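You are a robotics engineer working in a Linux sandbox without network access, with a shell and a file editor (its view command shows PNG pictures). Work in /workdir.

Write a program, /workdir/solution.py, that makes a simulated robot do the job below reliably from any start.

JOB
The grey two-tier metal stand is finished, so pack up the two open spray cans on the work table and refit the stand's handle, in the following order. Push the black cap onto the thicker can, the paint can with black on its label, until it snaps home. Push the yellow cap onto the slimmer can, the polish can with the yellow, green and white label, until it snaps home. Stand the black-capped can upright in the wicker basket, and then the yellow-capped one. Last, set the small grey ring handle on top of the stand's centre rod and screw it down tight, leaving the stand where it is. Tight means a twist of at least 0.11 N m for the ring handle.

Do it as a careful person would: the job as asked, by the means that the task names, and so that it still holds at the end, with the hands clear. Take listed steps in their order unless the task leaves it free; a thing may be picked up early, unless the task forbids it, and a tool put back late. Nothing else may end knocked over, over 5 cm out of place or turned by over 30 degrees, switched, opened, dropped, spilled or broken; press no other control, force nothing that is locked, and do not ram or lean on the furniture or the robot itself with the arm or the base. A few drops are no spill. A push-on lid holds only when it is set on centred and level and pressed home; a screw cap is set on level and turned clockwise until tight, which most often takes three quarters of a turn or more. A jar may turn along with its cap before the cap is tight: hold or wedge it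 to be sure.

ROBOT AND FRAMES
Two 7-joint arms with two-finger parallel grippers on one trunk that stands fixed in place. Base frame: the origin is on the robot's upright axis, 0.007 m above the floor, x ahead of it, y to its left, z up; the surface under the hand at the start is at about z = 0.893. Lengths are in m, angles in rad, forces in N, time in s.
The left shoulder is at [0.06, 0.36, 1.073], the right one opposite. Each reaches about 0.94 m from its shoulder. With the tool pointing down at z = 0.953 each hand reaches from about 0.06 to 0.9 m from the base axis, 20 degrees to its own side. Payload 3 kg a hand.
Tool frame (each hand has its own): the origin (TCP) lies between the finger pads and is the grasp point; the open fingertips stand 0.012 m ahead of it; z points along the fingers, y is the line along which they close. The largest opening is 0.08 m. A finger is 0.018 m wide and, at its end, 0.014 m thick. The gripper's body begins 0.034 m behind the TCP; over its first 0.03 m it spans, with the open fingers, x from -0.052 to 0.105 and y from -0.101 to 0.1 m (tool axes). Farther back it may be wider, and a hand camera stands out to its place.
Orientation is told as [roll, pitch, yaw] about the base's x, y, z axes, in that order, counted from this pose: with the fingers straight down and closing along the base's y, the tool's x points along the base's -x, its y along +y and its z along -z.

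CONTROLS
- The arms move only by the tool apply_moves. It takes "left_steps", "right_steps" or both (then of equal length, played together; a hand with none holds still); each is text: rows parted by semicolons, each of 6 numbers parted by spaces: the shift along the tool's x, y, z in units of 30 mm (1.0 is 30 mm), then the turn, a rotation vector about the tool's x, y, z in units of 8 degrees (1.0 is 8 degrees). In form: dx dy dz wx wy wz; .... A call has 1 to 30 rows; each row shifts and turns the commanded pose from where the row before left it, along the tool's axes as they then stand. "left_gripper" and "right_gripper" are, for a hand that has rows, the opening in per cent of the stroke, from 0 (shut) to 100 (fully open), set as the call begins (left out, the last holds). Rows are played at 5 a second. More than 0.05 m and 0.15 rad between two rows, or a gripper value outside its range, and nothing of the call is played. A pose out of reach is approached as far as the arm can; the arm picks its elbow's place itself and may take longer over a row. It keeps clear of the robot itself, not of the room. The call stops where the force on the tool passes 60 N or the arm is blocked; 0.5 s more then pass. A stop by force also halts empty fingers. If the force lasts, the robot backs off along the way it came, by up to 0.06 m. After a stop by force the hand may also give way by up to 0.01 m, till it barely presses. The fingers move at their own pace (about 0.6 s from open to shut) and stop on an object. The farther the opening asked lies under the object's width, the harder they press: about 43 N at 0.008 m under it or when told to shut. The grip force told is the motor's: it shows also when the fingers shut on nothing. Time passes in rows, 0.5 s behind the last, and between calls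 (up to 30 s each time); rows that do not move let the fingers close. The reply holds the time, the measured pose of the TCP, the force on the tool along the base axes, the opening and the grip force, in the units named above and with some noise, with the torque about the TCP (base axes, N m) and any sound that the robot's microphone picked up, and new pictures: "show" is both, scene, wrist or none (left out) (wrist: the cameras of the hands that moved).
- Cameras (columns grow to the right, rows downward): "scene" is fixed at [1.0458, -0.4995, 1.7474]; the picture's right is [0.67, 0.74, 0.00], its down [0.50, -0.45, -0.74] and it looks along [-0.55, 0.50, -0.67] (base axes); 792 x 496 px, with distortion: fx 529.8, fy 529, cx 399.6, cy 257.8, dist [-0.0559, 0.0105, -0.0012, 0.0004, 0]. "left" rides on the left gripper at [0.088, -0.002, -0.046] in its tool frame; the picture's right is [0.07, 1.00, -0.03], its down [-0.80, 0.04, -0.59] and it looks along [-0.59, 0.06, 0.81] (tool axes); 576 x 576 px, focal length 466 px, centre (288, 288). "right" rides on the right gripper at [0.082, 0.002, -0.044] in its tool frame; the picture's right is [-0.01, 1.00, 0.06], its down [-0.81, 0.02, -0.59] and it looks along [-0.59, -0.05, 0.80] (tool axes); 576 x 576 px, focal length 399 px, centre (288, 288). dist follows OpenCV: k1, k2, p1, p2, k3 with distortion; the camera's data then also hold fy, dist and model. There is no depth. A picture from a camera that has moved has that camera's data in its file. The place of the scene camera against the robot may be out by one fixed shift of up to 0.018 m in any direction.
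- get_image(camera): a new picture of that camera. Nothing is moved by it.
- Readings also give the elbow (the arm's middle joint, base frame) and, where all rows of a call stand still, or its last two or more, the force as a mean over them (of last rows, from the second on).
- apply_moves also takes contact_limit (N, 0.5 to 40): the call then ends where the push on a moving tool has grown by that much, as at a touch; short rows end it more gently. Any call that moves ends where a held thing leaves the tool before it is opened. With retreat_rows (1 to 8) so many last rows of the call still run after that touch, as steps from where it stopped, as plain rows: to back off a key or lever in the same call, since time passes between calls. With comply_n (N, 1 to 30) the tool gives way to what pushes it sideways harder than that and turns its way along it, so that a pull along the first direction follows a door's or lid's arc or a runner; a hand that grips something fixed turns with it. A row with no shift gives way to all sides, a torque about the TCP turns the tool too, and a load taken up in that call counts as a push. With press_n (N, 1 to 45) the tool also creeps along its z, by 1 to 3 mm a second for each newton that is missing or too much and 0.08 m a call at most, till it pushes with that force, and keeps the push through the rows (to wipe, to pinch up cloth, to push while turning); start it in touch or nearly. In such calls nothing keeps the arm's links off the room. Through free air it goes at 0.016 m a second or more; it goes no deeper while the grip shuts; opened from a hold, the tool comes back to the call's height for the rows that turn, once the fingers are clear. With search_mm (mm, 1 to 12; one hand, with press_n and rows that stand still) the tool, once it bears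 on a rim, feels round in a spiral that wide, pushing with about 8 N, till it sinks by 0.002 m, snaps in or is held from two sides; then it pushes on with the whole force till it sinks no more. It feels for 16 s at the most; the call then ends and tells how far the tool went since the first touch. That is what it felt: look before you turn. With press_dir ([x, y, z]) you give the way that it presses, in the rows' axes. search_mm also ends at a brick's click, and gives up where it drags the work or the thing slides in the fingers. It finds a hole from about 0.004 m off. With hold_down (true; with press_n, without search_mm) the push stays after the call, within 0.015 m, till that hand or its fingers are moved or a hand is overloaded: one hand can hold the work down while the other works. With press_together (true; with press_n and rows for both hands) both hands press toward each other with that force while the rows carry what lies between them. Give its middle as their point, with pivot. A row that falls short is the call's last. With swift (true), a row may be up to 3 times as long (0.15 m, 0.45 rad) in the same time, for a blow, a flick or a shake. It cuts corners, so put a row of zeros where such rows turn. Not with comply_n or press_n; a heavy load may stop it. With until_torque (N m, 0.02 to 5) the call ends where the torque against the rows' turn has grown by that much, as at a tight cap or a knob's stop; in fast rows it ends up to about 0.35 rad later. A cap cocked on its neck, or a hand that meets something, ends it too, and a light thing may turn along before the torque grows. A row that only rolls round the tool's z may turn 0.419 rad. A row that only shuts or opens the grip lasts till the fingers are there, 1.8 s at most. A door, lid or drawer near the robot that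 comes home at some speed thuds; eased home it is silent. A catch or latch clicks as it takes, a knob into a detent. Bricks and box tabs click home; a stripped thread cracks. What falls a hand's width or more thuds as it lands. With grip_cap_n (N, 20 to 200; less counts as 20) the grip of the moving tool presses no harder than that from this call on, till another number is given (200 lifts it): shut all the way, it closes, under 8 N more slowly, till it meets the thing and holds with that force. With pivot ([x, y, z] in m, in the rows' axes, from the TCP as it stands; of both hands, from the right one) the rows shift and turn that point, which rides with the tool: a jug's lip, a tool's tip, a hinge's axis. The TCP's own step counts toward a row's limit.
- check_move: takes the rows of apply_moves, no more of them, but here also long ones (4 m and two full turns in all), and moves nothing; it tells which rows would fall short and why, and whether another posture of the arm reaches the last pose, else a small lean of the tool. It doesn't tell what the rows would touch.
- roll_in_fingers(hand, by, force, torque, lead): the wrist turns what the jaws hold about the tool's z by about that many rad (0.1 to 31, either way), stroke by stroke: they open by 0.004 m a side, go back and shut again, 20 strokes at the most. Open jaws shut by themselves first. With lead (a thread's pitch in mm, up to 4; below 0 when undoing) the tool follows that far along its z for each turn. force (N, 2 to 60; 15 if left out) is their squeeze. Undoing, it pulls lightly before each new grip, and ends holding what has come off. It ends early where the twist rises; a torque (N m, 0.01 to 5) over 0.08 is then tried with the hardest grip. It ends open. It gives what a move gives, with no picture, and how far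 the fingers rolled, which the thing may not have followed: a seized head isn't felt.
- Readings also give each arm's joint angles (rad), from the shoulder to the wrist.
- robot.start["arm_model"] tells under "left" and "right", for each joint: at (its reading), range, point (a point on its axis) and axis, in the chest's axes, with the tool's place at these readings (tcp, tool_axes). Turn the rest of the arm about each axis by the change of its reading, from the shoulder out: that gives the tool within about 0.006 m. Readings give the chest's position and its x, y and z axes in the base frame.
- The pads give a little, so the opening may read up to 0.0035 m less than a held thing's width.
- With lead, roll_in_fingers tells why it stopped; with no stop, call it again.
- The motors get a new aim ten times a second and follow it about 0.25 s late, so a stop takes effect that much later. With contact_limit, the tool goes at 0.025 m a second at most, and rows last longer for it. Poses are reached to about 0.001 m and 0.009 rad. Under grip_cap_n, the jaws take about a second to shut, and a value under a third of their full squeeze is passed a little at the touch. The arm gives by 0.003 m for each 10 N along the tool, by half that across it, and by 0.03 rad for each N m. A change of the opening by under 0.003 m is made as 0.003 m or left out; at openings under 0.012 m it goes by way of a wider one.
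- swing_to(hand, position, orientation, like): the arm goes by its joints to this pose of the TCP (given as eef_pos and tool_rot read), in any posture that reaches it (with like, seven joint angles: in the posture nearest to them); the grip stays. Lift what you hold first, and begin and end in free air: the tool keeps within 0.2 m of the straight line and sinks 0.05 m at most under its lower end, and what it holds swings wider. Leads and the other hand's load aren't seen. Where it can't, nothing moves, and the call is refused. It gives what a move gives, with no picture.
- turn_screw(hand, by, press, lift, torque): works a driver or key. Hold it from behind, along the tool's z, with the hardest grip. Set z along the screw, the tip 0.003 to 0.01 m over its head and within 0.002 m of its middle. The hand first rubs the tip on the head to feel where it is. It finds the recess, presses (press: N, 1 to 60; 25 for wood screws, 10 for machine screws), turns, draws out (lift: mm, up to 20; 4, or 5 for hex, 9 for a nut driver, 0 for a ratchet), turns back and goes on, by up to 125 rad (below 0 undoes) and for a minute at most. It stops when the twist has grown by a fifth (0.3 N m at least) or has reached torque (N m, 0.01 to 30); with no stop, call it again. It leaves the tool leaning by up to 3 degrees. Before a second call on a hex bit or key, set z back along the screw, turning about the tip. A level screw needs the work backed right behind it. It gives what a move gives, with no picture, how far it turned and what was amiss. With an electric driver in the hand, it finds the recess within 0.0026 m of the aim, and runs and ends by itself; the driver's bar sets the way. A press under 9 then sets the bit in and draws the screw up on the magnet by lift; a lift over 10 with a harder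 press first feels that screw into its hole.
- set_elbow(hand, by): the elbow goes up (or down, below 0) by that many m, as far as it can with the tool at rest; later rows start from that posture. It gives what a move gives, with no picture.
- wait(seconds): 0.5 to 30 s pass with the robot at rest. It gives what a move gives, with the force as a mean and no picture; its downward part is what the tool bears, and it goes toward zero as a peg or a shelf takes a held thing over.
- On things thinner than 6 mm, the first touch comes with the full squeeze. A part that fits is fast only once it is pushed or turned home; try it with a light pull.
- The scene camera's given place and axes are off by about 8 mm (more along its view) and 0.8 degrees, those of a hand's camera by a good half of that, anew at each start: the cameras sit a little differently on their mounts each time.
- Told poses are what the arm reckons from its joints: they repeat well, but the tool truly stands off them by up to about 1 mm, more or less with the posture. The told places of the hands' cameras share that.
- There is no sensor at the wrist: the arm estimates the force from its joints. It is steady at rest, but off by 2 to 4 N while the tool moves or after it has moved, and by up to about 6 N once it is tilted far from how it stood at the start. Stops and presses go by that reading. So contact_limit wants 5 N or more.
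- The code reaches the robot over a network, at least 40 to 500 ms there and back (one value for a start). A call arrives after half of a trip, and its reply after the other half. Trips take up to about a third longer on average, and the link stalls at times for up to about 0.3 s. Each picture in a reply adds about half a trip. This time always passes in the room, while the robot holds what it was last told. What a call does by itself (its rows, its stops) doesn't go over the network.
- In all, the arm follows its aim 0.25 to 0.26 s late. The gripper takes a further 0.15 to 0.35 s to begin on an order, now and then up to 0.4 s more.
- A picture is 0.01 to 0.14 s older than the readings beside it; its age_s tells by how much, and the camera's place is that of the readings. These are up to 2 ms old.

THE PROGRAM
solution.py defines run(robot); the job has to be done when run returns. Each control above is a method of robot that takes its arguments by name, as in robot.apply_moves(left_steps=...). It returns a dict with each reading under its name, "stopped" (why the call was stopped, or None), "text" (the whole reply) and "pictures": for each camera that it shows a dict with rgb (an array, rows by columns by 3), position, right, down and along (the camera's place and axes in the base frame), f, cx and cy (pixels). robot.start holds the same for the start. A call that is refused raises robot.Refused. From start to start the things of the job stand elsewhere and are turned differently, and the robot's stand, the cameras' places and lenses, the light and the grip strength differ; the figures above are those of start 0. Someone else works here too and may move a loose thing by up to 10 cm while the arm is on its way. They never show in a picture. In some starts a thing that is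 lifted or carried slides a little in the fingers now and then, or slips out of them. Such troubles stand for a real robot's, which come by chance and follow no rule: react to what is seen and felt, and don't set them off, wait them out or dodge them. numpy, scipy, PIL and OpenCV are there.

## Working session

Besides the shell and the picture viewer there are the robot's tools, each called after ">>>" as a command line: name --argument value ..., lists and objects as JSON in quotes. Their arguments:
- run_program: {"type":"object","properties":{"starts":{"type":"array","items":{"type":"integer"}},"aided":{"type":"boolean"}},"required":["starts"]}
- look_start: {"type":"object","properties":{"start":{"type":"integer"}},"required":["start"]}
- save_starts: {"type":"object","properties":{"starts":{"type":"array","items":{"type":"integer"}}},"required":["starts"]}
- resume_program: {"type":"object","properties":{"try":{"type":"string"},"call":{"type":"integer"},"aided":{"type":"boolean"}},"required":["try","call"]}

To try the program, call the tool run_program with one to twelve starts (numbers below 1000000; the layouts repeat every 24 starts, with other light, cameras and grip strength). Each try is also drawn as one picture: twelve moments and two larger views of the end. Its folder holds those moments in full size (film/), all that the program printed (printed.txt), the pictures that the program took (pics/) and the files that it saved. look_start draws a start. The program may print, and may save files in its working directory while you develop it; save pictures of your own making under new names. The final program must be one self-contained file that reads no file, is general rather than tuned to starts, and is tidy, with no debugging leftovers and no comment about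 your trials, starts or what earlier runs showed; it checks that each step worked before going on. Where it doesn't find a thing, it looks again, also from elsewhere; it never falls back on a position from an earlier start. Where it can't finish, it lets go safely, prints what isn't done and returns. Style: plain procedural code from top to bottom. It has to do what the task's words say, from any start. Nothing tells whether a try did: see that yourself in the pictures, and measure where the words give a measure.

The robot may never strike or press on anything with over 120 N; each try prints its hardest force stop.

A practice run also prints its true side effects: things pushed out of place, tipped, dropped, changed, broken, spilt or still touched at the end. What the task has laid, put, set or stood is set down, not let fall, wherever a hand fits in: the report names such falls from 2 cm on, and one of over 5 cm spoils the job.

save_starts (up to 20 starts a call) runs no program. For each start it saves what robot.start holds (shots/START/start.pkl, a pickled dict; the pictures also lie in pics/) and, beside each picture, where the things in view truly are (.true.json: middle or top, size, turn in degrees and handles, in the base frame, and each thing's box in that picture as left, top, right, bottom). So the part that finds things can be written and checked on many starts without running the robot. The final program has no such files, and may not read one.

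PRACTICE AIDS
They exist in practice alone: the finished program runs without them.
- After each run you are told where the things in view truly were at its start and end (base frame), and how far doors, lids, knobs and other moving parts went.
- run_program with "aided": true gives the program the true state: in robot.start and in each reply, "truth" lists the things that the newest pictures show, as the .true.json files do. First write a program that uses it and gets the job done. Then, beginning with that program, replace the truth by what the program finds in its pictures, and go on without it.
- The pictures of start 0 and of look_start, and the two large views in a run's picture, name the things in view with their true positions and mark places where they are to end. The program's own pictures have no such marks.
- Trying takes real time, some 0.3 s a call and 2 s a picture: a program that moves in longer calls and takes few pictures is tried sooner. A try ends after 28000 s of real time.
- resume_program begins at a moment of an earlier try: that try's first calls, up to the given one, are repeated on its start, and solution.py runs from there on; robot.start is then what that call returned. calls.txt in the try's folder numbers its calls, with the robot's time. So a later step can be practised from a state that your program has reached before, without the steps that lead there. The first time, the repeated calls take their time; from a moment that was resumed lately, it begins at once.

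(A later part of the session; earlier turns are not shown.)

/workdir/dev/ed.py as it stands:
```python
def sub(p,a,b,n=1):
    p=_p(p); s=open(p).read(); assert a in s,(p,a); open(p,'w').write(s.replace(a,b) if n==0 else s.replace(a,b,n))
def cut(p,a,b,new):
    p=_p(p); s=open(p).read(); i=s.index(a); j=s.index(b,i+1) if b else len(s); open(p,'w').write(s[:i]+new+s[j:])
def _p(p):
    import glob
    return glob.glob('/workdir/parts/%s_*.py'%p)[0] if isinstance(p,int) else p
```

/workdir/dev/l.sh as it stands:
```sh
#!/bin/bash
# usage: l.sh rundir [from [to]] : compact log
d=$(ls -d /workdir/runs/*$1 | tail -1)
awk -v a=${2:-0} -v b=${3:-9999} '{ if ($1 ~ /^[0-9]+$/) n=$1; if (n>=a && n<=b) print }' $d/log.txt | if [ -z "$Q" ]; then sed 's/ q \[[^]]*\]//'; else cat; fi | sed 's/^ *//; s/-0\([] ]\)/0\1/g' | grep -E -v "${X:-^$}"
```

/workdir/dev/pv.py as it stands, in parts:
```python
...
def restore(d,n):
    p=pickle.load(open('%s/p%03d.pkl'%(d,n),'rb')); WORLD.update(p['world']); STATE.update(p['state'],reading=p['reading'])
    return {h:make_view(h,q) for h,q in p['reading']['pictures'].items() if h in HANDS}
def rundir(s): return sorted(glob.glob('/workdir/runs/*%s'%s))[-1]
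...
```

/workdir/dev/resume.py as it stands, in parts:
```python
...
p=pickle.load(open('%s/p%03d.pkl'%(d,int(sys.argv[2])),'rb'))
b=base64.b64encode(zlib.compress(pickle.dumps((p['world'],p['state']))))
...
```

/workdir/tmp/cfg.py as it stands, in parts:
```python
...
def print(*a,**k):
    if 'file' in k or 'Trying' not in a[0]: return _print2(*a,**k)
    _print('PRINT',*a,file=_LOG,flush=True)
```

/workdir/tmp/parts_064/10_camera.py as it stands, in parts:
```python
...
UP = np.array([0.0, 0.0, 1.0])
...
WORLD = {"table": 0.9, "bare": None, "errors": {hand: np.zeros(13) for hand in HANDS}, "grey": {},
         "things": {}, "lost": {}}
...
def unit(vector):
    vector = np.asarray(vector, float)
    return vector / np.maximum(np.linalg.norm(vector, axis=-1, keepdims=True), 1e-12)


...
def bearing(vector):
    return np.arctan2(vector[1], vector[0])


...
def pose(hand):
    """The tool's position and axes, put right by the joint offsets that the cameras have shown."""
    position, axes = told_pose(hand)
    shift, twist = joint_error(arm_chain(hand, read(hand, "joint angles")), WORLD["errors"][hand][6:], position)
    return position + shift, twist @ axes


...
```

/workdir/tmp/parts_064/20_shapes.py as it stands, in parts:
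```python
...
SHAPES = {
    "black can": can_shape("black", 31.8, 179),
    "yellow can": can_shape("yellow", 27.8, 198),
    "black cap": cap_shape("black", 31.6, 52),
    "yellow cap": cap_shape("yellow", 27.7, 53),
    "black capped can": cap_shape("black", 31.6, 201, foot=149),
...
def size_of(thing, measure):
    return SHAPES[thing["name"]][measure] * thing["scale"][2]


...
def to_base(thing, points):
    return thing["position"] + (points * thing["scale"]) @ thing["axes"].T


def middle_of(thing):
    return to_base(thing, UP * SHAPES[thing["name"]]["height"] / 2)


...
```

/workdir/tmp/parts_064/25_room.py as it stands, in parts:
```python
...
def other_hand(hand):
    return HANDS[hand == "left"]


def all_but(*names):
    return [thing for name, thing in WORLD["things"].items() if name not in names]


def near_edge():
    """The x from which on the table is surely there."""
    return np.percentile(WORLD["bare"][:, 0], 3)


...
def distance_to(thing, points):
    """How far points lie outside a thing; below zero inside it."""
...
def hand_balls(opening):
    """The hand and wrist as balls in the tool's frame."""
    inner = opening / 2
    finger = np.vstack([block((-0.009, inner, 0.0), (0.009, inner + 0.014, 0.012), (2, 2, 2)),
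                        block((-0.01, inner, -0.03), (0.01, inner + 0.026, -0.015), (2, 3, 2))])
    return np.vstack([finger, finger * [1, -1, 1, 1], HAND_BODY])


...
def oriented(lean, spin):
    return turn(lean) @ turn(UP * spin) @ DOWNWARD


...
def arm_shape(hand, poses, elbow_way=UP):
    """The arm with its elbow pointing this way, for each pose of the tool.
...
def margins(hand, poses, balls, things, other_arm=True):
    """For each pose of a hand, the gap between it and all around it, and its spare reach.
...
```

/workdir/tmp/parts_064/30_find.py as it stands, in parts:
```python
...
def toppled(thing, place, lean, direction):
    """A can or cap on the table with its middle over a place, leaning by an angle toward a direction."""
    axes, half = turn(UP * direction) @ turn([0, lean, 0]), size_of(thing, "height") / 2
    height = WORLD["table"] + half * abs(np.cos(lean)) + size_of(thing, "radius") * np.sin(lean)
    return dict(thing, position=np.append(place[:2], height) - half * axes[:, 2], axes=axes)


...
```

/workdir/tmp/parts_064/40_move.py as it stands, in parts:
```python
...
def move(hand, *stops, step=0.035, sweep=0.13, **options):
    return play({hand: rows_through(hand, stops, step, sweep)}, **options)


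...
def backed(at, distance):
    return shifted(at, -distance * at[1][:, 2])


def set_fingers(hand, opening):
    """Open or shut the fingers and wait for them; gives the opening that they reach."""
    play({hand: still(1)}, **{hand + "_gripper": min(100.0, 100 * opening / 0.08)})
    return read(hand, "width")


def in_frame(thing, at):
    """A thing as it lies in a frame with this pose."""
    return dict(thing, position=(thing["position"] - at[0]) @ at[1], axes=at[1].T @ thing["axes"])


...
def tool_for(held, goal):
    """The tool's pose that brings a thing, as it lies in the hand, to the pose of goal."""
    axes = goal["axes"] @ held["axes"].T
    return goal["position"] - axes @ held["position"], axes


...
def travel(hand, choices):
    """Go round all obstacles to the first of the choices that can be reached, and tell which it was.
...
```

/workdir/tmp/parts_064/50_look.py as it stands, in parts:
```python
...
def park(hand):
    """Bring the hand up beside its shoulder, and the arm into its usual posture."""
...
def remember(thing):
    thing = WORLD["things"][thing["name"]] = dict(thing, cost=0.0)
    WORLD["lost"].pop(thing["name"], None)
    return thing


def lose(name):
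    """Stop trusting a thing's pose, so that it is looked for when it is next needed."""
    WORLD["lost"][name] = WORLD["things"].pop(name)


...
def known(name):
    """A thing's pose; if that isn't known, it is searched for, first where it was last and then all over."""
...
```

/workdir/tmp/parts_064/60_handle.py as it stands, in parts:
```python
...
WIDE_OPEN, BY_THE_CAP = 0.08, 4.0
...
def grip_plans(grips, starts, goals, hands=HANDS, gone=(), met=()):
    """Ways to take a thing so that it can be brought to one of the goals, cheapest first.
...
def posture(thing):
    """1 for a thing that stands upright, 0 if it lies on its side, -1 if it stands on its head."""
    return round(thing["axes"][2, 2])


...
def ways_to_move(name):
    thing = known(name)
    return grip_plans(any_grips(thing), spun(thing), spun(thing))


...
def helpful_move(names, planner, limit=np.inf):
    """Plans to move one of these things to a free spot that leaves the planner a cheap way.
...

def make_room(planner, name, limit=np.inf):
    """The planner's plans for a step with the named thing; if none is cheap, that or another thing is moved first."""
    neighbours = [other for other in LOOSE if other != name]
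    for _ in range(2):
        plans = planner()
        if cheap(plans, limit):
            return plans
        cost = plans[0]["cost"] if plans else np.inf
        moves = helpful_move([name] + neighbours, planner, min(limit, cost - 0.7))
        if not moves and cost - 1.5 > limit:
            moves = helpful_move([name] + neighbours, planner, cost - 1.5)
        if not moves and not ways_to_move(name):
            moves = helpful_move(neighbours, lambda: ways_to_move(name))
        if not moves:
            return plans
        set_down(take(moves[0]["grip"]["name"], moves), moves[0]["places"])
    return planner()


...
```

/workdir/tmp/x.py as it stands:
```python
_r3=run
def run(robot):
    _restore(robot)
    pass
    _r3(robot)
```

```bash
cd /workdir && dev/l.sh 064_start228 | grep -E -B3 "left the tool" | tail -4 | cut -c1-150; dev/l.sh 064_start228 | grep -E "remember: (yellow capped|basket)" | tail -4; ls runs/064_start228/*.pkl | tail -2
```

```text
208 t502 take<take<set_in_basket r [689 66 1032] [0 72 -70] F [0 -3 -1] Tz-0.19 w79.9
209 t504 set_fingers<take<take r [689 66 1032] [1 72 -70] F [0 -5 0] Tz-0.19 w57.2
210 t505 go<take<take r [687 64 1046] [-1 72 -71] F [1 -1 -6] Tz0.01 w57.2
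212 t513 go<go_by_stages<travel r [562 -415 1234] [0 72 -70] F [2 -3 -2] Tz0.12 w0.0 heard: thud, thud STOP 18 (right hand): the held thing left the t
remember: yellow capped can [576 -379 920] m0.78 s0.995  
remember: yellow capped can [577 -379 920] m0.79 s0.995  
remember: yellow capped can [576 -379 920] m0.78 s0.995  
remember: yellow capped can [576 -379 920] m0.78 s0.995  
runs/064_start228/p362.pkl
runs/064_start228/p365.pkl
```

View /workdir/runs/064_start228/film.png

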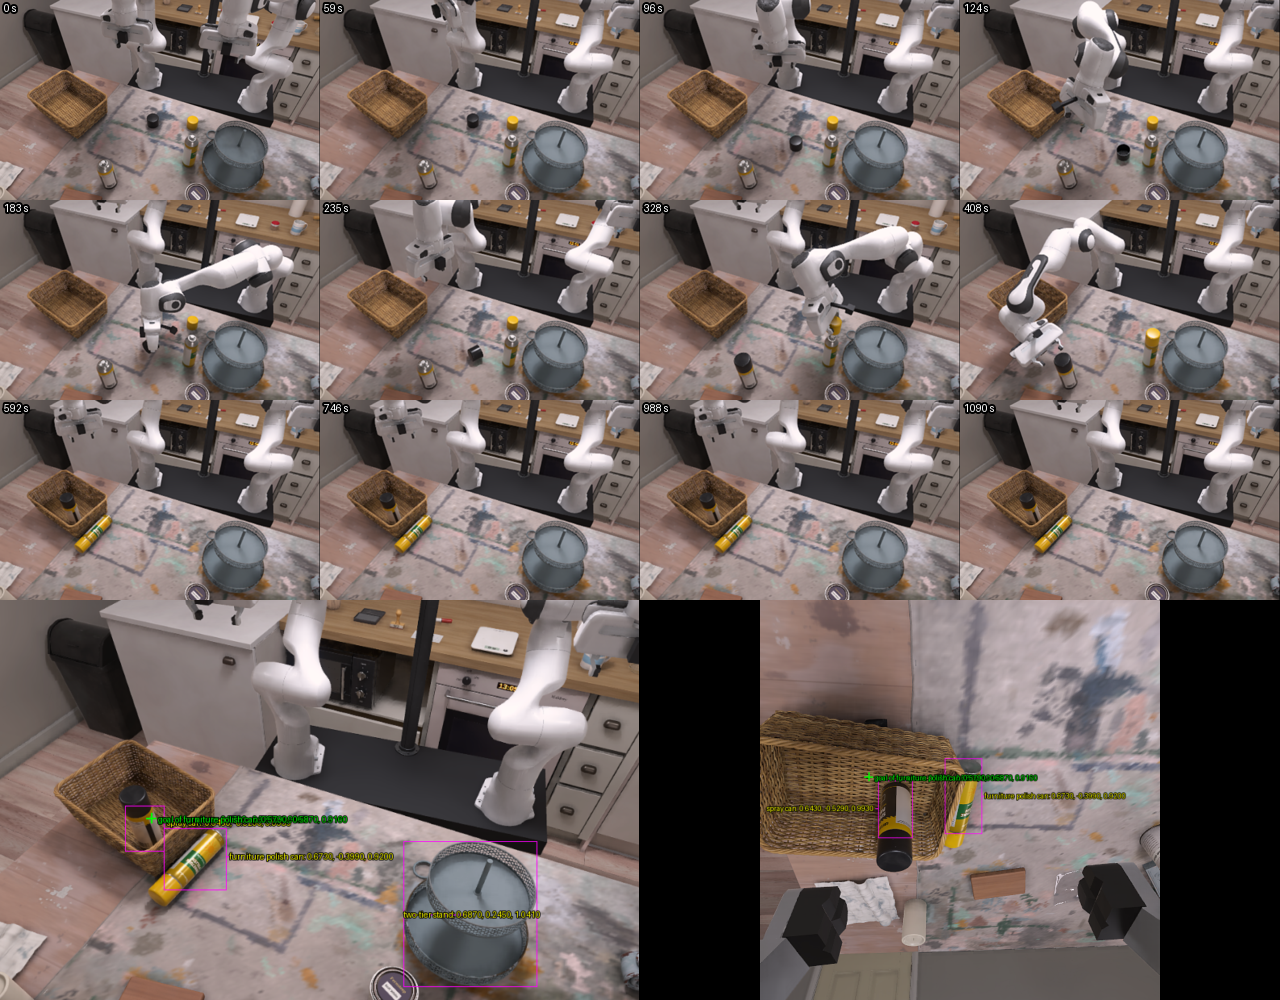

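```bash
cd /workdir/dev && cat > e_.py <<'E'
from ed import *
sub(60,'''def make_room(planner, name, limit=np.inf):''','''def rolling_plans(thing):
    """Plans to roll a lying thing toward more room, with shut fingers that come down beside one of its ends."""
    ways = [side * unit(np.cross(UP, thing["axes"][:, 2])) for side in (-1, 1)]
    ends = middle_of(thing) + 0.1 * np.array(ways)
    rooms = np.min([distance_to(other, ends) for other in all_but(thing["name"])] + [ends[:, 0] - near_edge()], axis=0)
    way, grips = ways[rooms.argmax()], []
    for share, lean, spin in itertools.product((0.05, 0.95), (0.0, 0.25), np.arange(0, 6.2, np.pi / 6)):
        spot = to_base(thing, UP * share * SHAPES[thing["name"]]["height"]) - way * (size_of(thing, "radius") + 0.026)
        at = (spot + UP * 0.012, oriented(lean * np.cross(UP, way), bearing(way) + spin))
        grips.append(dict(in_frame(thing, at), opening=0.0, cost=2 * lean))
    goal = dict(thing, position=thing["position"] + 0.1 * way)
    return grip_plans(grips, [thing], [goal]) if rooms.max() > 0.06 else []


def roll_clear(name):
    """Slowly roll a lying can or cap away from what keeps the open hand off it; tells whether that could be tried."""
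    plans = [] if posture(known(name)) else rolling_plans(known(name))
    if not plans:
        return False
    hand = plans[0]["hand"]
    plans = [plan for plan in plans if plan["hand"] == hand]
    park(other_hand(hand))
    set_fingers(hand, 0.0)
    plan = plans[travel(hand, [[backed(plan["pose"], 0.08), plan["pose"]] for plan in plans])]
    lose(name)
    if not move(hand, plan["pose"], step=0.01, contact_limit=8)["stopped"]:
        move(hand, tool_for(plan["grip"], plan["places"][0]), step=0.003, contact_limit=12)
    move(hand, backed(pose(hand), 0.08), step=0.015)
    set_fingers(hand, WIDE_OPEN)
    return True


def make_room(planner, name, limit=np.inf):''')
sub(60,'''            moves = helpful_move(neighbours, lambda: ways_to_move(name))
''','''            moves = helpful_move(neighbours, lambda: ways_to_move(name))
            if not moves and not plans and roll_clear(name):
                continue
''')
E
python e_.py; python lint.py; awk 'length>120{print FILENAME":"FNR}' ../parts/*.py
cat > t_roll.py <<'E'
from t_pack import *
from pv import restore,rundir
dd=rundir('064_start228'); restore(dd,365); n='yellow capped can'; can=remember(WORLD['lost'][n]); b=known('basket')
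P=rolling_plans(can); print(len(P),[(p['hand'],round(p['cost'],1),p['pose'][0].round(3).tolist()) for p in P[:2]])
rng=np.random.default_rng(0); c=[0,0,0]
for k in range(30):
    side=np.sign(b['axes'][1,0]); mid=to_base(b,np.array([side*(0.14+0.028+0.028+rng.uniform(0,0.05)),rng.uniform(-.1,.1),0]))
    t=remember(toppled(can,mid,np.pi/2,bearing(b['axes'][:,1])+np.pi*rng.integers(2)+rng.uniform(-.1,.1)))
    c[0 if ways_to_move(n) else 1 if rolling_plans(t) else 2]+=1
print('grippable, rollable, neither',c)
E
python t_roll.py; ls ../runs/064_start228/p2[12]*.pkl | xargs -n1 basename | tr '\n' ' '; cat rs.sh
```

```text
unused run
0 []
grippable, rollable, neither [14, 1, 15]
p217.pkl p221.pkl p224.pkl p227.pkl #!/bin/bash
# usage: rs.sh run picturecall [python statement run after restoring] : builds a resume program
cd /workdir; python3 dev/resume.py $1 $2
printf '_r3=run\ndef run(robot):\n    _restore(robot)\n    %s\n    _r3(robot)\n' "${3:-pass}" > tmp/x.py
dev/mk.sh tmp/state.py tmp/x.py
```

```bash
cd /workdir; diff -r parts tmp/parts_064; cat dev/t_roll.py
```

```text
diff -r parts/60_handle.py tmp/parts_064/60_handle.py
301,332d300
< def rolling_plans(thing):
<     """Plans to roll a lying thing toward more room, with shut fingers that come down beside one of its ends."""
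<     ways = [side * unit(np.cross(UP, thing["axes"][:, 2])) for side in (-1, 1)]
<     ends = middle_of(thing) + 0.1 * np.array(ways)
<     rooms = np.min([distance_to(other, ends) for other in all_but(thing["name"])] + [ends[:, 0] - near_edge()], axis=0)
<     way, grips = ways[rooms.argmax()], []
<     for share, lean, spin in itertools.product((0.05, 0.95), (0.0, 0.25), np.arange(0, 6.2, np.pi / 6)):
<         spot = to_base(thing, UP * share * SHAPES[thing["name"]]["height"]) - way * (size_of(thing, "radius") + 0.026)
<         at = (spot + UP * 0.012, oriented(lean * np.cross(UP, way), bearing(way) + spin))
<         grips.append(dict(in_frame(thing, at), opening=0.0, cost=2 * lean))
<     goal = dict(thing, position=thing["position"] + 0.1 * way)
<     return grip_plans(grips, [thing], [goal]) if rooms.max() > 0.06 else []
< 
< 
< def roll_clear(name):
<     """Slowly roll a lying can or cap away from what keeps the open hand off it; tells whether that could be tried."""
<     plans = [] if posture(known(name)) else rolling_plans(known(name))
<     if not plans:
<         return False
<     hand = plans[0]["hand"]
<     plans = [plan for plan in plans if plan["hand"] == hand]
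<     park(other_hand(hand))
<     set_fingers(hand, 0.0)
<     plan = plans[travel(hand, [[backed(plan["pose"], 0.08), plan["pose"]] for plan in plans])]
<     lose(name)
<     if not move(hand, plan["pose"], step=0.01, contact_limit=8)["stopped"]:
<         move(hand, tool_for(plan["grip"], plan["places"][0]), step=0.003, contact_limit=12)
<     move(hand, backed(pose(hand), 0.08), step=0.015)
<     set_fingers(hand, WIDE_OPEN)
<     return True
< 
< 
346,347d313
<             if not moves and not plans and roll_clear(name):
<                 continue
from t_pack import *
from pv import restore,rundir
dd=rundir('064_start228'); restore(dd,365); n='yellow capped can'; can=remember(WORLD['lost'][n]); b=known('basket')
P=rolling_plans(can); print(len(P),[(p['hand'],round(p['cost'],1),p['pose'][0].round(3).tolist()) for p in P[:2]])
rng=np.random.default_rng(0); c=[0,0,0]
for k in range(30):
    side=np.sign(b['axes'][1,0]); mid=to_base(b,np.array([side*(0.14+0.028+0.028+rng.uniform(0,0.05)),rng.uniform(-.1,.1),0]))
    t=remember(toppled(can,mid,np.pi/2,bearing(b['axes'][:,1])+np.pi*rng.integers(2)+rng.uniform(-.1,.1)))
    c[0 if ways_to_move(n) else 1 if rolling_plans(t) else 2]+=1
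print('grippable, rollable, neither',c)
```

```bash
cd /workdir; cat parts/60_handle.py
```

```text
# ---------------------------------------------------------------- taking and setting down

WIDE_OPEN, BY_THE_CAP = 0.08, 4.0
LOOSE = ("black can", "yellow can", "black capped can", "yellow capped can", "black cap", "yellow cap")


def axis_grips(thing, tilts, share=0.5, beyond=0.0):
    """How a can or cap lies in a hand that leans from its axis by each of these angles (degrees).

    The fingers hold it as near to this share of its height as they can, and this far at most beyond where it is
    best held. Tilts that the palm forbids are left out.
    """
    alone, grips = make_thing(thing["name"], np.zeros(3), scale=thing["scale"]), []
    heights = np.arange(SHAPES[thing["name"]]["grip"] + beyond, 0.0115, -0.002) * thing["scale"][2]
    spots = list(itertools.product(heights, np.arange(0, 0.0065, 0.001)))
    spots.sort(key=lambda spot: abs(spot[0] - share * size_of(thing, "height")) + 4 * spot[1])
    for tilt in np.radians(tilts):
        axes = oriented([0, -tilt, 0], 0.0)
        poses = [backed((UP * height, axes), back) for height, back in spots]
        clear = distance_to(alone, placed(PALM, poses)[..., :3]).min(axis=1) > 0.002
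        if clear.any():
            grips.append(dict(in_frame(alone, poses[clear.argmax()]), opening=WIDE_OPEN,
                              width=2 * size_of(thing, "radius")))
    return grips


def side_grips(can):
    """The grips on a capped can that keep the wrist highest.

    The pads hold the body, since a cap is easily levered off, and if it can be well below the cap's edge.
    """
    shape = SHAPES[can["name"]]
    return [dict(grip, cost=cost) for lower, cost in ((0.014, 0.0), (0.005, 0.5), (0.0, 1.5))
            for grip in axis_grips(can, range(-66, -91, -2), (shape["grip"] - lower) / shape["height"])[:1]]


def spun(thing, count=36):
    """A round thing in the poses that look the same."""
    return [dict(thing, axes=thing["axes"] @ turn(UP * 2 * np.pi * k / count)) for k in range(count)]


def spun_like(thing, other):
    return dict(thing, axes=frame(thing["axes"][:, 2], other["axes"][:, 0]))


def over(at, place):
    """The tool's pose from which a load is lowered to a place."""
    return shifted(at, UP * place.get("hover", 0.02))


def ways_to_hold(hand, grip, places, things):
    """Costs, poses and places, cheapest first, at which the open hand fits round a thing."""
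    poses = [tool_for(grip, place) for place in places]
    reached = [k for k in np.flatnonzero(arm_shape(hand, poses)[2] > 0) if poses[k][1][2, 2] < 0.1] if poses else []
    if not reached:
        return []
    poses, places = [poses[k] for k in reached], [places[k] for k in reached]
    near = [step for at, place in zip(poses, places)
            for step in (at, backed(at, 0.04), backed(at, 0.08), over(at, place))]
    room = margins(hand, near, hand_balls(grip["opening"]), things, False)
    gaps, spares = np.reshape(room, (2, -1, 4)).min(axis=2)
    costs = effort(hand, poses) + np.interp(gaps, (0.005, 0.014, 0.03), (1.3, 0.4, 0))
    costs += [place.get("cost", 0.0) for place in places]
    fits = (gaps > grip.get("room", 0.005)) & (spares > 0)
    return [(costs[k], poses[k], places[k]) for k in np.argsort(costs) if fits[k]]


def carrying_costs(hand, starts, ways):
    """The cost of each way to hold a load when coming from each start.

    A long turn tips the load of a leaning tool, and the wrist can't twist from far on one side to far on the other.
    """
    both = (starts, [way[1] for way in ways])
    turns = np.abs(np.subtract.outer(*[[lean_and_spin(hand, *at)[1] for at in poses] for poses in both]))
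    twists = np.abs(np.subtract.outer(*[arm_shape(hand, poses)[1][0] for poses in both]))
    lean = np.linalg.norm(lean_and_spin(hand, *starts[0])[0])
    tipped = 2 * lean ** 2 * (turns > LEVEL_TURN - 0.05)
    return [way[0] for way in ways] + 0.1 * turns + tipped + 4 * np.maximum(twists - 2.6, 0)


def grip_plans(grips, starts, goals, hands=HANDS, gone=(), met=()):
    """Ways to take a thing so that it can be brought to one of the goals, cheapest first.

    Things that will be gone by then are in nobody's way, nor are those that the load is to meet at its goal.
    """
    plans = []
    for grip, hand in itertools.product(grips, hands):
        picks = ways_to_hold(hand, grip, starts, all_but(grip["name"], *gone))
        ways = ways_to_hold(hand, grip, goals if picks else [], all_but(grip["name"], *gone, *met))
        if ways:
            later = carrying_costs(hand, [pick[1] for pick in picks], ways).min(axis=1) + grip.get("cost", 0.0)
            some = [{"cost": cost + more, "hand": hand, "grip": grip, "pose": at, "places": goals}
                    for (cost, at, _), more in zip(picks, later)]
            plans += sorted(some, key=lambda plan: plan["cost"])[:3]
    return sorted(plans, key=lambda plan: plan["cost"])


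def free_spots(thing, reach=0.72, count=6):
    """Places on the bare table near a thing and within this reach of the right shoulder, best first.

    They have room round them and, if it can be, lie off the right arm's way to the other cans.
    """
    spots = level_grid((near_edge() + 0.05, -0.4), (0.85, 0.2), 0.02, WORLD["table"]).reshape(-1, 3)
    spots = spots[np.linalg.norm(spots[:, None] - WORLD["bare"], axis=2).min(axis=1) < 0.04]
    room, in_the_way = np.full(len(spots), 0.14), np.zeros(len(spots))
    for other in all_but(thing["name"]):
        for height in (0.0, 0.08, 0.13):
            room = np.minimum(room, distance_to(other, spots + UP * height) + 0.03 * (size_of(other, "height") < 0.07))
        if "can" in other["name"]:
            wrist = other["position"] + 0.2 * heading(bearing(shoulder("right") - other["position"]))
            in_the_way += np.maximum(0.16 - np.linalg.norm(spots - wrist, axis=1), 0)
    stretch = np.maximum(np.linalg.norm((spots - shoulder("right"))[:, :2], axis=1) - reach, 0)
    chosen = []
    for k in np.argsort(2 * stretch + in_the_way + 0.3 * np.linalg.norm(spots - thing["position"], axis=1) - room):
        if room[k] > 0.075 and all(np.linalg.norm(spots[k] - spot) > 0.07 for spot in chosen):
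            chosen.append(spots[k])
    return chosen[:count]


def let_go(hand, opening=WIDE_OPEN, distance=0.08):
    """Open the hand and draw it back; what it held is taken to stay where it is."""
    if hand in STATE["held"]:
        remember(held_thing(hand))
        del STATE["held"][hand]
    set_fingers(hand, opening)
    move(hand, backed(pose(hand), 0.02), step=0.005)
    move(hand, backed(pose(hand), distance - 0.02), step=0.015)


def take(name, plans):
    """Take and lift a thing by the first plan that can be reached, after a last look at it; gives the hand."""
    if not plans:
        lose(name)
        raise RuntimeError("no hand can get at the %s" % name)
    hand = plans[0]["hand"]
    plans = [plan for plan in plans if plan["hand"] == hand]
    park(other_hand(hand))
    if read(hand, "width") < WIDE_OPEN - 0.005:
        set_fingers(hand, WIDE_OPEN)
    plan = plans[travel(hand, [[backed(plan["pose"], 0.085), plan["pose"]] for plan in plans])]
    at, grip = tool_for(in_frame(known(name), plan["pose"]), confirm(name, look(hand))), plan["grip"]
    go(hand, backed(at, 0.07), step=0.01, **{hand + "_gripper": 100 * grip["opening"] / WIDE_OPEN})
    stopped, done = move(hand, at, step=0.01, contact_limit=8)["stopped"], set(STATE["done"])
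    width = 0.0 if stopped and np.linalg.norm(pose(hand)[0] - at[0]) > 0.003 else set_fingers(hand, 0.0)
    if not -0.01 < width - grip["width"] < 0.004 or width < 0.003:
        STATE["missed"].append((hand, at))
        let_go(hand, grip["opening"])
        lose(name)
        raise RuntimeError("the fingers did not close on the %s as they should" % name)
    del WORLD["things"][name]
    STATE["held"][hand] = dict(grip, width=width)
    inward = heading(bearing(shoulder(hand) - at[0]))
    go(hand, shifted(at, UP * 0.005), shifted(at, UP * 0.014 + 0.004 * inward), step=0.005)
    if done - STATE["done"]:
        touch_down(hand, at, 0.005)
        STATE["missed"].append((hand, at))
        let_go(hand)
        raise RuntimeError("a cap came loose at the grip on the %s" % name)
    return hand


def fit_load(hand, views, reaches, widest):
    """The load fitted in the tool's frame, and whether it has plainly slid down or swung, by up to an angle."""
    views = [in_frame(unhidden(view, held_thing(hand)), pose(hand)) for view in views]
    held, down = STATE["held"][hand], unit(-UP @ pose(hand)[1] * [1, 0, 1])
    stayed = fit_outline(held, views, SLIDE + RISE, reaches)
    moved = fit_best([from_frame(held, (down * slid, turn([0, swing, 0])))
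                      for slid in np.arange(0, max(slack(hand), 0.01), 0.003)
                      for swing in sorted(np.linspace(-widest, widest, 15), key=abs)],
                     views, SLIDE + RISE + SWING, reaches)
    plain = backing(moved, 1) > 0.45 and moved["support"].sum() > stayed["support"].sum() + 0.15
    return moved if plain else stayed, plain


def measure_load(hand, views):
    """See whether a can or cap has moved in the fingers; its distance from the other hand's camera is not trusted."""
    held, at, view = STATE["held"][hand], pose(hand), next(view for view in views if view["hand"] != hand)
    seen, moved = fit_load(hand, views, (0.007, 0.005, 0.004, 0.004), 0.24 if "can" in held["name"] else 0.1)
    if moved:
        swung = from_frame(held, (np.zeros(3), seen["axes"] @ held["axes"].T))
        down, sight = unit(-UP @ at[1] * [1, 0, 1]), in_frame(view, at)["position"] - middle_of(seen)
        slid = np.linalg.lstsq(np.column_stack([down, sight]), seen["position"] - swung["position"], rcond=None)[0][0]
        STATE["held"][hand] = dict(swung, position=swung["position"] + max(slid, 0) * down)
    return held_thing(hand)


def touch_down(hand, at, leeway):
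    """Lower the hand gently till it meets something; tells whether it did so within leeway of this pose.

    With a load it may also stop higher up, as far as that can have slid down in the fingers.
    """
    for _ in range(3):
        stopped = None
        if pose(hand)[0][2] > at[0][2] + 0.016:
            stopped = move(hand, shifted(at, UP * 0.012), step=0.01, contact_limit=6)["stopped"]
        stopped = stopped or move(hand, shifted(at, -UP * (leeway + 0.005)), step=0.002, contact_limit=6)["stopped"]
        check_load(hand)
        if "blocked" in (stopped or ""):
            STATE["missed"].append((hand, at))
            return False
        if not stopped or pose(hand)[0][2] < at[0][2] + 0.004 or read(hand, "contact_force")[2] > 5:
            break
    return bool(stopped) and -leeway < pose(hand)[0][2] - at[0][2] < max(leeway, 1.1 * slack(hand))


def hover(hand, places, *besides):
    """Carry the load over the handiest of the places; gives the tool's pose for that place."""
    ways = ways_to_hold(hand, STATE["held"][hand], places, all_but(*besides))
    if not ways:
        raise RuntimeError("there is no room for the %s" % STATE["held"][hand]["name"])
    ways = [ways[k] for k in np.argsort(carrying_costs(hand, [pose(hand)], ways)[0])]
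    return ways[travel(hand, [[over(at, place), at] for _, at, place in ways])][1]


def lower_and_let_go(hand):
    """Set the load on whatever is under it; it has to be looked for after that."""
    name, (position, axes) = STATE["held"][hand]["name"], pose(hand)
    move(hand, (np.append(position[:2], WORLD["table"] + 0.012), axes), step=0.005, contact_limit=6)
    let_go(hand)
    lose(name)


def set_down(hand, places):
    """Set the load on the table at one of these places, let go, and see that it stays."""
    name, opening = STATE["held"][hand]["name"], STATE["held"][hand]["opening"]
    at = hover(hand, places)
    goal = from_frame(STATE["held"][hand], at)
    if not touch_down(hand, at, 0.015):
        rise(hand, 0.005)
        lower_and_let_go(hand)
        raise RuntimeError("the %s did not come to rest where it should" % name)
    let_go(hand, opening)
    settled = toppled(goal, middle_of(goal), np.arccos(posture(goal)), bearing(goal["axes"][:, 2]))
    remember(goal if name == "ring" else settled)
    confirm(name, look(hand))


def resting_places(thing, spots, lean, directions=9):
    """Groups of like poses in which a thing rests on one of the spots, on an end or leaning by this angle."""
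    directions, spins = (directions, 2) if np.sin(lean) > 0.1 else (1, 36)
    unsteady = 2 * abs(np.sin(2 * lean))
    return [spun(dict(toppled(thing, spot, lean, 2 * np.pi * k / directions), cost=0.3 * rank + unsteady), spins)
            for rank, spot in enumerate(spots) for k in range(directions)]


def upright_places(thing, spots):
    return sum(resting_places(thing, spots, 0.0), [])


def posture(thing):
    """1 for a thing that stands upright, 0 if it lies on its side, -1 if it stands on its head."""
    return round(thing["axes"][2, 2])


def any_grips(thing):
    """Grips by which to move a thing aside. One that has fallen may be held anywhere along it, and trail."""
    if posture(thing) < 1:
        tilts = [side * tilt for side in (-1, 1) for tilt in (45, 60, 120, 135, 150)] + [180]
        grips = axis_grips(thing, tilts, 0.5, 0.05 * ("capped" in thing["name"]))
        shares = (0.12, 0.3, 0.48, 0.68) if "can" in thing["name"] else (0.5,)
        grips += [grip for share in shares for grip in axis_grips(thing, (-90, 90), share)]
        return [dict(grip, cost=20 * np.linalg.norm(middle_of(grip))) for grip in grips]
    tilts = (-90, -82, -75, -68, -60, -45, -30, 0, 30, 45, 60)
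    if "capped" in thing["name"]:
        snapped = thing["name"].replace("capped can", "cap") in STATE["done"]
        by_cap = [dict(grip, cost=BY_THE_CAP) for grip in axis_grips(thing, tilts[4:], 0.88, 0.05) if snapped]
        return side_grips(thing) + by_cap
    return axis_grips(thing, tilts, 0.72 if "can" in thing["name"] else 0.5)


def ways_to_move(name):
    thing = known(name)
    return grip_plans(any_grips(thing), spun(thing), spun(thing))


def cheap(plans, limit):
    return bool(plans) and plans[0]["cost"] < limit


def helpful_move(names, planner, limit=np.inf):
    """Plans to move one of these things to a free spot that leaves the planner a cheap way.

    A can is carried by its cap only if nothing else helps.
    """
    last_resort = []
    for thing in [WORLD["things"][name] for name in names if name in WORLD["things"] and ways_to_move(name)]:
        spots, good = free_spots(thing, count=8 if posture(thing) else 3), []
        for ways in resting_places(thing, spots, np.arccos(posture(thing))):
            remember(ways[0])
            plans = planner() if len(good) < 12 else []
            if cheap(plans, limit):
                good.append([dict(way, cost=way["cost"] + 0.5 * plans[0]["cost"]) for way in ways])
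        remember(thing)
        plans = grip_plans(any_grips(thing), spun(thing), sum(good, []))
        if plans and plans[0]["grip"].get("cost") != BY_THE_CAP:
            return plans
        last_resort = last_resort or plans
    return last_resort


def rolling_plans(thing):
    """Plans to roll a lying thing toward more room, with shut fingers that come down beside one of its ends."""
    ways = [side * unit(np.cross(UP, thing["axes"][:, 2])) for side in (-1, 1)]
    ends = middle_of(thing) + 0.1 * np.array(ways)
    rooms = np.min([distance_to(other, ends) for other in all_but(thing["name"])] + [ends[:, 0] - near_edge()], axis=0)
    way, grips = ways[rooms.argmax()], []
    for share, lean, spin in itertools.product((0.05, 0.95), (0.0, 0.25), np.arange(0, 6.2, np.pi / 6)):
        spot = to_base(thing, UP * share * SHAPES[thing["name"]]["height"]) - way * (size_of(thing, "radius") + 0.026)
        at = (spot + UP * 0.012, oriented(lean * np.cross(UP, way), bearing(way) + spin))
        grips.append(dict(in_frame(thing, at), opening=0.0, cost=2 * lean))
    goal = dict(thing, position=thing["position"] + 0.1 * way)
    return grip_plans(grips, [thing], [goal]) if rooms.max() > 0.06 else []


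def roll_clear(name):
    """Slowly roll a lying can or cap away from what keeps the open hand off it; tells whether that could be tried."""
    plans = [] if posture(known(name)) else rolling_plans(known(name))
    if not plans:
        return False
    hand = plans[0]["hand"]
    plans = [plan for plan in plans if plan["hand"] == hand]
    park(other_hand(hand))
    set_fingers(hand, 0.0)
    plan = plans[travel(hand, [[backed(plan["pose"], 0.08), plan["pose"]] for plan in plans])]
    lose(name)
    if not move(hand, plan["pose"], step=0.01, contact_limit=8)["stopped"]:
        move(hand, tool_for(plan["grip"], plan["places"][0]), step=0.003, contact_limit=12)
    move(hand, backed(pose(hand), 0.08), step=0.015)
    set_fingers(hand, WIDE_OPEN)
    return True


def make_room(planner, name, limit=np.inf):
    """The planner's plans for a step with the named thing; if none is cheap, that or another thing is moved first."""
    neighbours = [other for other in LOOSE if other != name]
    for _ in range(2):
        plans = planner()
        if cheap(plans, limit):
            return plans
        cost = plans[0]["cost"] if plans else np.inf
        moves = helpful_move([name] + neighbours, planner, min(limit, cost - 0.7))
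        if not moves and cost - 1.5 > limit:
            moves = helpful_move([name] + neighbours, planner, cost - 1.5)
        if not moves and not ways_to_move(name):
            moves = helpful_move(neighbours, lambda: ways_to_move(name))
            if not moves and not plans and roll_clear(name):
                continue
        if not moves:
            return plans
        set_down(take(moves[0]["grip"]["name"], moves), moves[0]["places"])
    return planner()


def righting_plans(name):
    """Plans to stand a fallen can up or to tip a cap from its head onto its side."""
    thing = known(name)
    spots = free_spots(thing, count=3)
    if name.endswith("cap"):
        grips = axis_grips(thing, (-160, -150, 120, 128, 135))
        places = [way for lean in np.radians((90, 100, 110)) for way in sum(resting_places(thing, spots, lean, 18), [])]
    else:
        grips = [dict(grip, cost=5 * abs(share - 0.48)) for share in (0.48, 0.35, 0.68)
                 for grip in axis_grips(thing, (-90, -80, 80, 90), share)]
        places = upright_places(thing, spots)
    return grip_plans(grips, spun(thing), places)


def turn_up(name, wanted=1):
    """Find a can or cap, and turn it up till it has this posture."""
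    for _ in range(3):
        if posture(known(name)) >= wanted:
            return
        plans = make_room(lambda: righting_plans(name), name, 4.0)
        set_down(take(name, plans), plans[0]["places"])
    raise RuntimeError("the %s does not stay as it is set down" % name)
```

```bash
cd /workdir/dev; cat > t_roll2.py <<'E'
from t_pack import *
from pv import restore,rundir
dd=rundir('064_start228'); restore(dd,365); n='yellow capped can'; can=remember(WORLD['lost'][n]); b=known('basket')
thing=can
print(can['position'].round(3), can['axes'][:,2].round(2), middle_of(can).round(3), size_of(can,'height'), size_of(can,'radius'))
for o in all_but(n): print(o['name'], o['position'].round(3), distance_to(o, middle_of(can)[None]).round(3))
print('basket', b['position'], b['axes'].round(2), b['scale'])
ways = [side * unit(np.cross(UP, thing["axes"][:, 2])) for side in (-1, 1)]
ends = middle_of(thing) + 0.1 * np.array(ways)
rooms = np.min([distance_to(other, ends) for other in all_but(thing["name"])] + [ends[:, 0] - near_edge()], axis=0)
print(ways, rooms)
way=ways[rooms.argmax()]
for share, lean in itertools.product((0.05, 0.5, 0.95), (0.0, 0.25,-0.25)):
  out=[]
  for spin in np.arange(0, 6.2, np.pi / 6):
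    spot = to_base(thing, UP * share * SHAPES[thing["name"]]["height"]) - way * (size_of(thing, "radius") + 0.026)
    at = (spot + UP * 0.012, oriented(lean * np.cross(UP, way), bearing(way) + spin))
    g,s=margins('right',[at,backed(at,.04),backed(at,.08)],hand_balls(0.0),all_but(n),False)
    out.append((round(g.min(),3),round(s.min(),2),round(arm_shape('right',[at])[2][0],2)))
  print(share,lean,out)
E
python t_roll2.py; sed -n '/^def hand_balls/,/^def [a-z_]*(.*):$/p' ../parts/40_move.py | head -40; grep -n "def margins" -A28 ../parts/40_move.py; grep -n '"basket"' ../parts/20_shapes.py
```

```text
[ 0.576 -0.379  0.92 ] [ 0.98 -0.21 -0.01] [ 0.683 -0.401  0.919] 0.2188842281298271 0.028554442487845628
basket [ 0.579 -0.587  0.908] [0.051]
stand [0.687 0.245 0.891] [0.526]
tin [0.863 0.136 0.891] [0.518]
ring [0.503 0.146 0.897] [0.537]
black capped can [ 0.639 -0.536  0.907] [0.115]
basket [ 0.579  -0.5868  0.9085] [[ 0.3  -0.95  0.07]
 [ 0.95  0.3   0.07]
 [-0.09  0.05  1.  ]] [0.9534 1.0361 0.9858]
[array([-0.2067, -0.9784,  0.    ]), array([ 0.2067,  0.9784, -0.    ])] [0.0119 0.1534]
0.05 0.0 [(np.float64(-0.017), np.float64(0.1), np.float64(0.1)), (np.float64(-0.019), np.float64(0.1), np.float64(0.1)), (np.float64(-0.023), np.float64(0.09), np.float64(0.09)), (np.float64(-0.017), np.float64(0.04), np.float64(0.04)), (np.float64(-0.024), np.float64(-0.01), np.float64(-0.01)), (np.float64(-0.018), np.float64(-0.02), np.float64(-0.02)), (np.float64(-0.017), np.float64(0.03), np.float64(0.03)), (np.float64(-0.017), np.float64(0.08), np.float64(0.08)), (np.float64(-0.024), np.float64(0.1), np.float64(0.1)), (np.float64(-0.017), np.float64(0.1), np.float64(0.1)), (np.float64(-0.028), np.float64(0.1), np.float64(0.1)), (np.float64(-0.018), np.float64(0.1), np.float64(0.1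))]
0.05 0.25 [(np.float64(-0.024), np.float64(0.11), np.float64(0.11)), (np.float64(-0.024), np.float64(0.11), np.float64(0.11)), (np.float64(-0.024), np.float64(0.11), np.float64(0.11)), (np.float64(-0.03), np.float64(0.07), np.float64(0.07)), (np.float64(-0.024), np.float64(0.02), np.float64(0.02)), (np.float64(-0.024), np.float64(-0.04), np.float64(-0.03)), (np.float64(-0.024), np.float64(-0.0), np.float64(-0.0)), (np.float64(-0.024), np.float64(0.05), np.float64(0.05)), (np.float64(-0.024), np.float64(0.1), np.float64(0.1)), (np.float64(-0.024), np.float64(0.11), np.float64(0.11)), (np.float64(-0.024), np.float64(0.11), np.float64(0.11)), (np.float64(-0.024), np.float64(0.11), np.float64(0.11))]
0.05 -0.25 [(np.float64(-0.028), np.float64(0.1), np.float64(0.1)), (np.float64(-0.021), np.float64(0.1), np.float64(0.1)), (np.float64(-0.043), np.float64(0.06), np.float64(0.06)), (np.float64(-0.017), np.float64(0.01), np.float64(0.01)), (np.float64(-0.019), np.float64(-0.04), np.float64(-0.04)), (np.float64(-0.035), np.float64(0.01), np.float64(0.01)), (np.float64(-0.024), np.float64(0.06), np.float64(0.06)), (np.float64(-0.019), np.float64(0.1), np.float64(0.1)), (np.float64(-0.016), np.float64(0.1), np.float64(0.1)), (np.float64(-0.017), np.float64(0.1), np.float64(0.1)), (np.float64(-0.023), np.float64(0.1), np.float64(0.1)), (np.float64(-0.035), np.float64(0.1), np.float64(0.1))]
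0.5 0.0 [(np.float64(-0.039), np.float64(0.11), np.float64(0.11)), (np.float64(-0.015), np.float64(0.11), np.float64(0.11)), (np.float64(-0.028), np.float64(0.09), np.float64(0.09)), (np.float64(-0.048), np.float64(0.04), np.float64(0.04)), (np.float64(-0.017), np.float64(-0.01), np.float64(-0.01)), (np.float64(-0.016), np.float64(-0.02), np.float64(-0.02)), (np.float64(-0.017), np.float64(0.03), np.float64(0.03)), (np.float64(-0.015), np.float64(0.08), np.float64(0.08)), (np.float64(-0.028), np.float64(0.11), np.float64(0.11)), (np.float64(-0.048), np.float64(0.11), np.float64(0.11)), (np.float64(-0.018), np.float64(0.11), np.float64(0.11)), (np.float64(-0.021), np.float64(0.11), np.float64(0.11))]
0.5 0.25 [(np.float64(-0.043), np.float64(0.12), np.float64(0.12)), (np.float64(-0.019), np.float64(0.12), np.float64(0.12)), (np.float64(-0.023), np.float64(0.12), np.float64(0.12)), (np.float64(-0.037), np.float64(0.06), np.float64(0.07)), (np.float64(-0.019), np.float64(0.01), np.float64(0.01)), (np.float64(-0.019), np.float64(-0.04), np.float64(-0.04)), (np.float64(-0.019), np.float64(0.0), np.float64(0.0)), (np.float64(-0.019), np.float64(0.05), np.float64(0.05)), (np.float64(-0.019), np.float64(0.11), np.float64(0.11)), (np.float64(-0.037), np.float64(0.12), np.float64(0.12)), (np.float64(-0.019), np.float64(0.12), np.float64(0.12)), (np.float64(-0.019), np.float64(0.12), np.float64(0.12))]
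0.5 -0.25 [(np.float64(-0.046), np.float64(0.12), np.float64(0.12)), (np.float64(-0.046), np.float64(0.12), np.float64(0.12)), (np.float64(-0.046), np.float64(0.06), np.float64(0.06)), (np.float64(-0.046), np.float64(0.01), np.float64(0.01)), (np.float64(-0.046), np.float64(-0.04), np.float64(-0.04)), (np.float64(-0.046), np.float64(0.0), np.float64(0.0)), (np.float64(-0.046), np.float64(0.05), np.float64(0.06)), (np.float64(-0.046), np.float64(0.11), np.float64(0.11)), (np.float64(-0.046), np.float64(0.12), np.float64(0.12)), (np.float64(-0.046), np.float64(0.12), np.float64(0.12)), (np.float64(-0.046), np.float64(0.12), np.float64(0.12)), (np.float64(-0.046), np.float64(0.12), np.float64(0.12))]
0.95 0.0 [(np.float64(-0.016), np.float64(0.07), np.float64(0.08)), (np.float64(-0.016), np.float64(0.07), np.float64(0.08)), (np.float64(-0.017), np.float64(0.07), np.float64(0.08)), (np.float64(-0.026), np.float64(0.04), np.float64(0.04)), (np.float64(-0.024), np.float64(-0.01), np.float64(-0.01)), (np.float64(-0.017), np.float64(-0.02), np.float64(-0.02)), (np.float64(-0.016), np.float64(0.03), np.float64(0.03)), (np.float64(-0.016), np.float64(0.07), np.float64(0.08)), (np.float64(-0.017), np.float64(0.07), np.float64(0.08)), (np.float64(-0.018), np.float64(0.07), np.float64(0.08)), (np.float64(-0.014), np.float64(0.07), np.float64(0.08)), (np.float64(-0.024), np.float64(0.07), np.float64(0.08))]
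0.95 0.25 [(np.float64(-0.016), np.float64(0.07), np.float64(0.08)), (np.float64(-0.017), np.float64(0.07), np.float64(0.08)), (np.float64(-0.015), np.float64(0.07), np.float64(0.08)), (np.float64(-0.019), np.float64(0.06), np.float64(0.06)), (np.float64(-0.026), np.float64(0.01), np.float64(0.01)), (np.float64(-0.02), np.float64(-0.04), np.float64(-0.04)), (np.float64(-0.016), np.float64(0.01), np.float64(0.01)), (np.float64(-0.017), np.float64(0.06), np.float64(0.06)), (np.float64(-0.015), np.float64(0.07), np.float64(0.08)), (np.float64(-0.03), np.float64(0.07), np.float64(0.08)), (np.float64(-0.012), np.float64(0.07), np.float64(0.08)), (np.float64(-0.025), np.float64(0.07), np.float64(0.08))]
0.95 -0.25 [(np.float64(-0.019), np.float64(0.07), np.float64(0.08)), (np.float64(-0.024), np.float64(0.07), np.float64(0.08)), (np.float64(-0.023), np.float64(0.07), np.float64(0.07)), (np.float64(-0.019), np.float64(0.02), np.float64(0.02)), (np.float64(-0.027), np.float64(-0.03), np.float64(-0.03)), (np.float64(-0.02), np.float64(-0.0), np.float64(-0.0)), (np.float64(-0.019), np.float64(0.05), np.float64(0.05)), (np.float64(-0.024), np.float64(0.07), np.float64(0.08)), (np.float64(-0.022), np.float64(0.07), np.float64(0.08)), (np.float64(-0.016), np.float64(0.07), np.float64(0.08)), (np.float64(-0.025), np.float64(0.07), np.float64(0.08)), (np.float64(-0.029), np.float64(0.07), np.float64(0.08))]
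63:    "basket": {"parts": [lathe([(42, 0, 0)] + arc(33, 123, 7, 0, 90) + [(0, 130, 0)],
```

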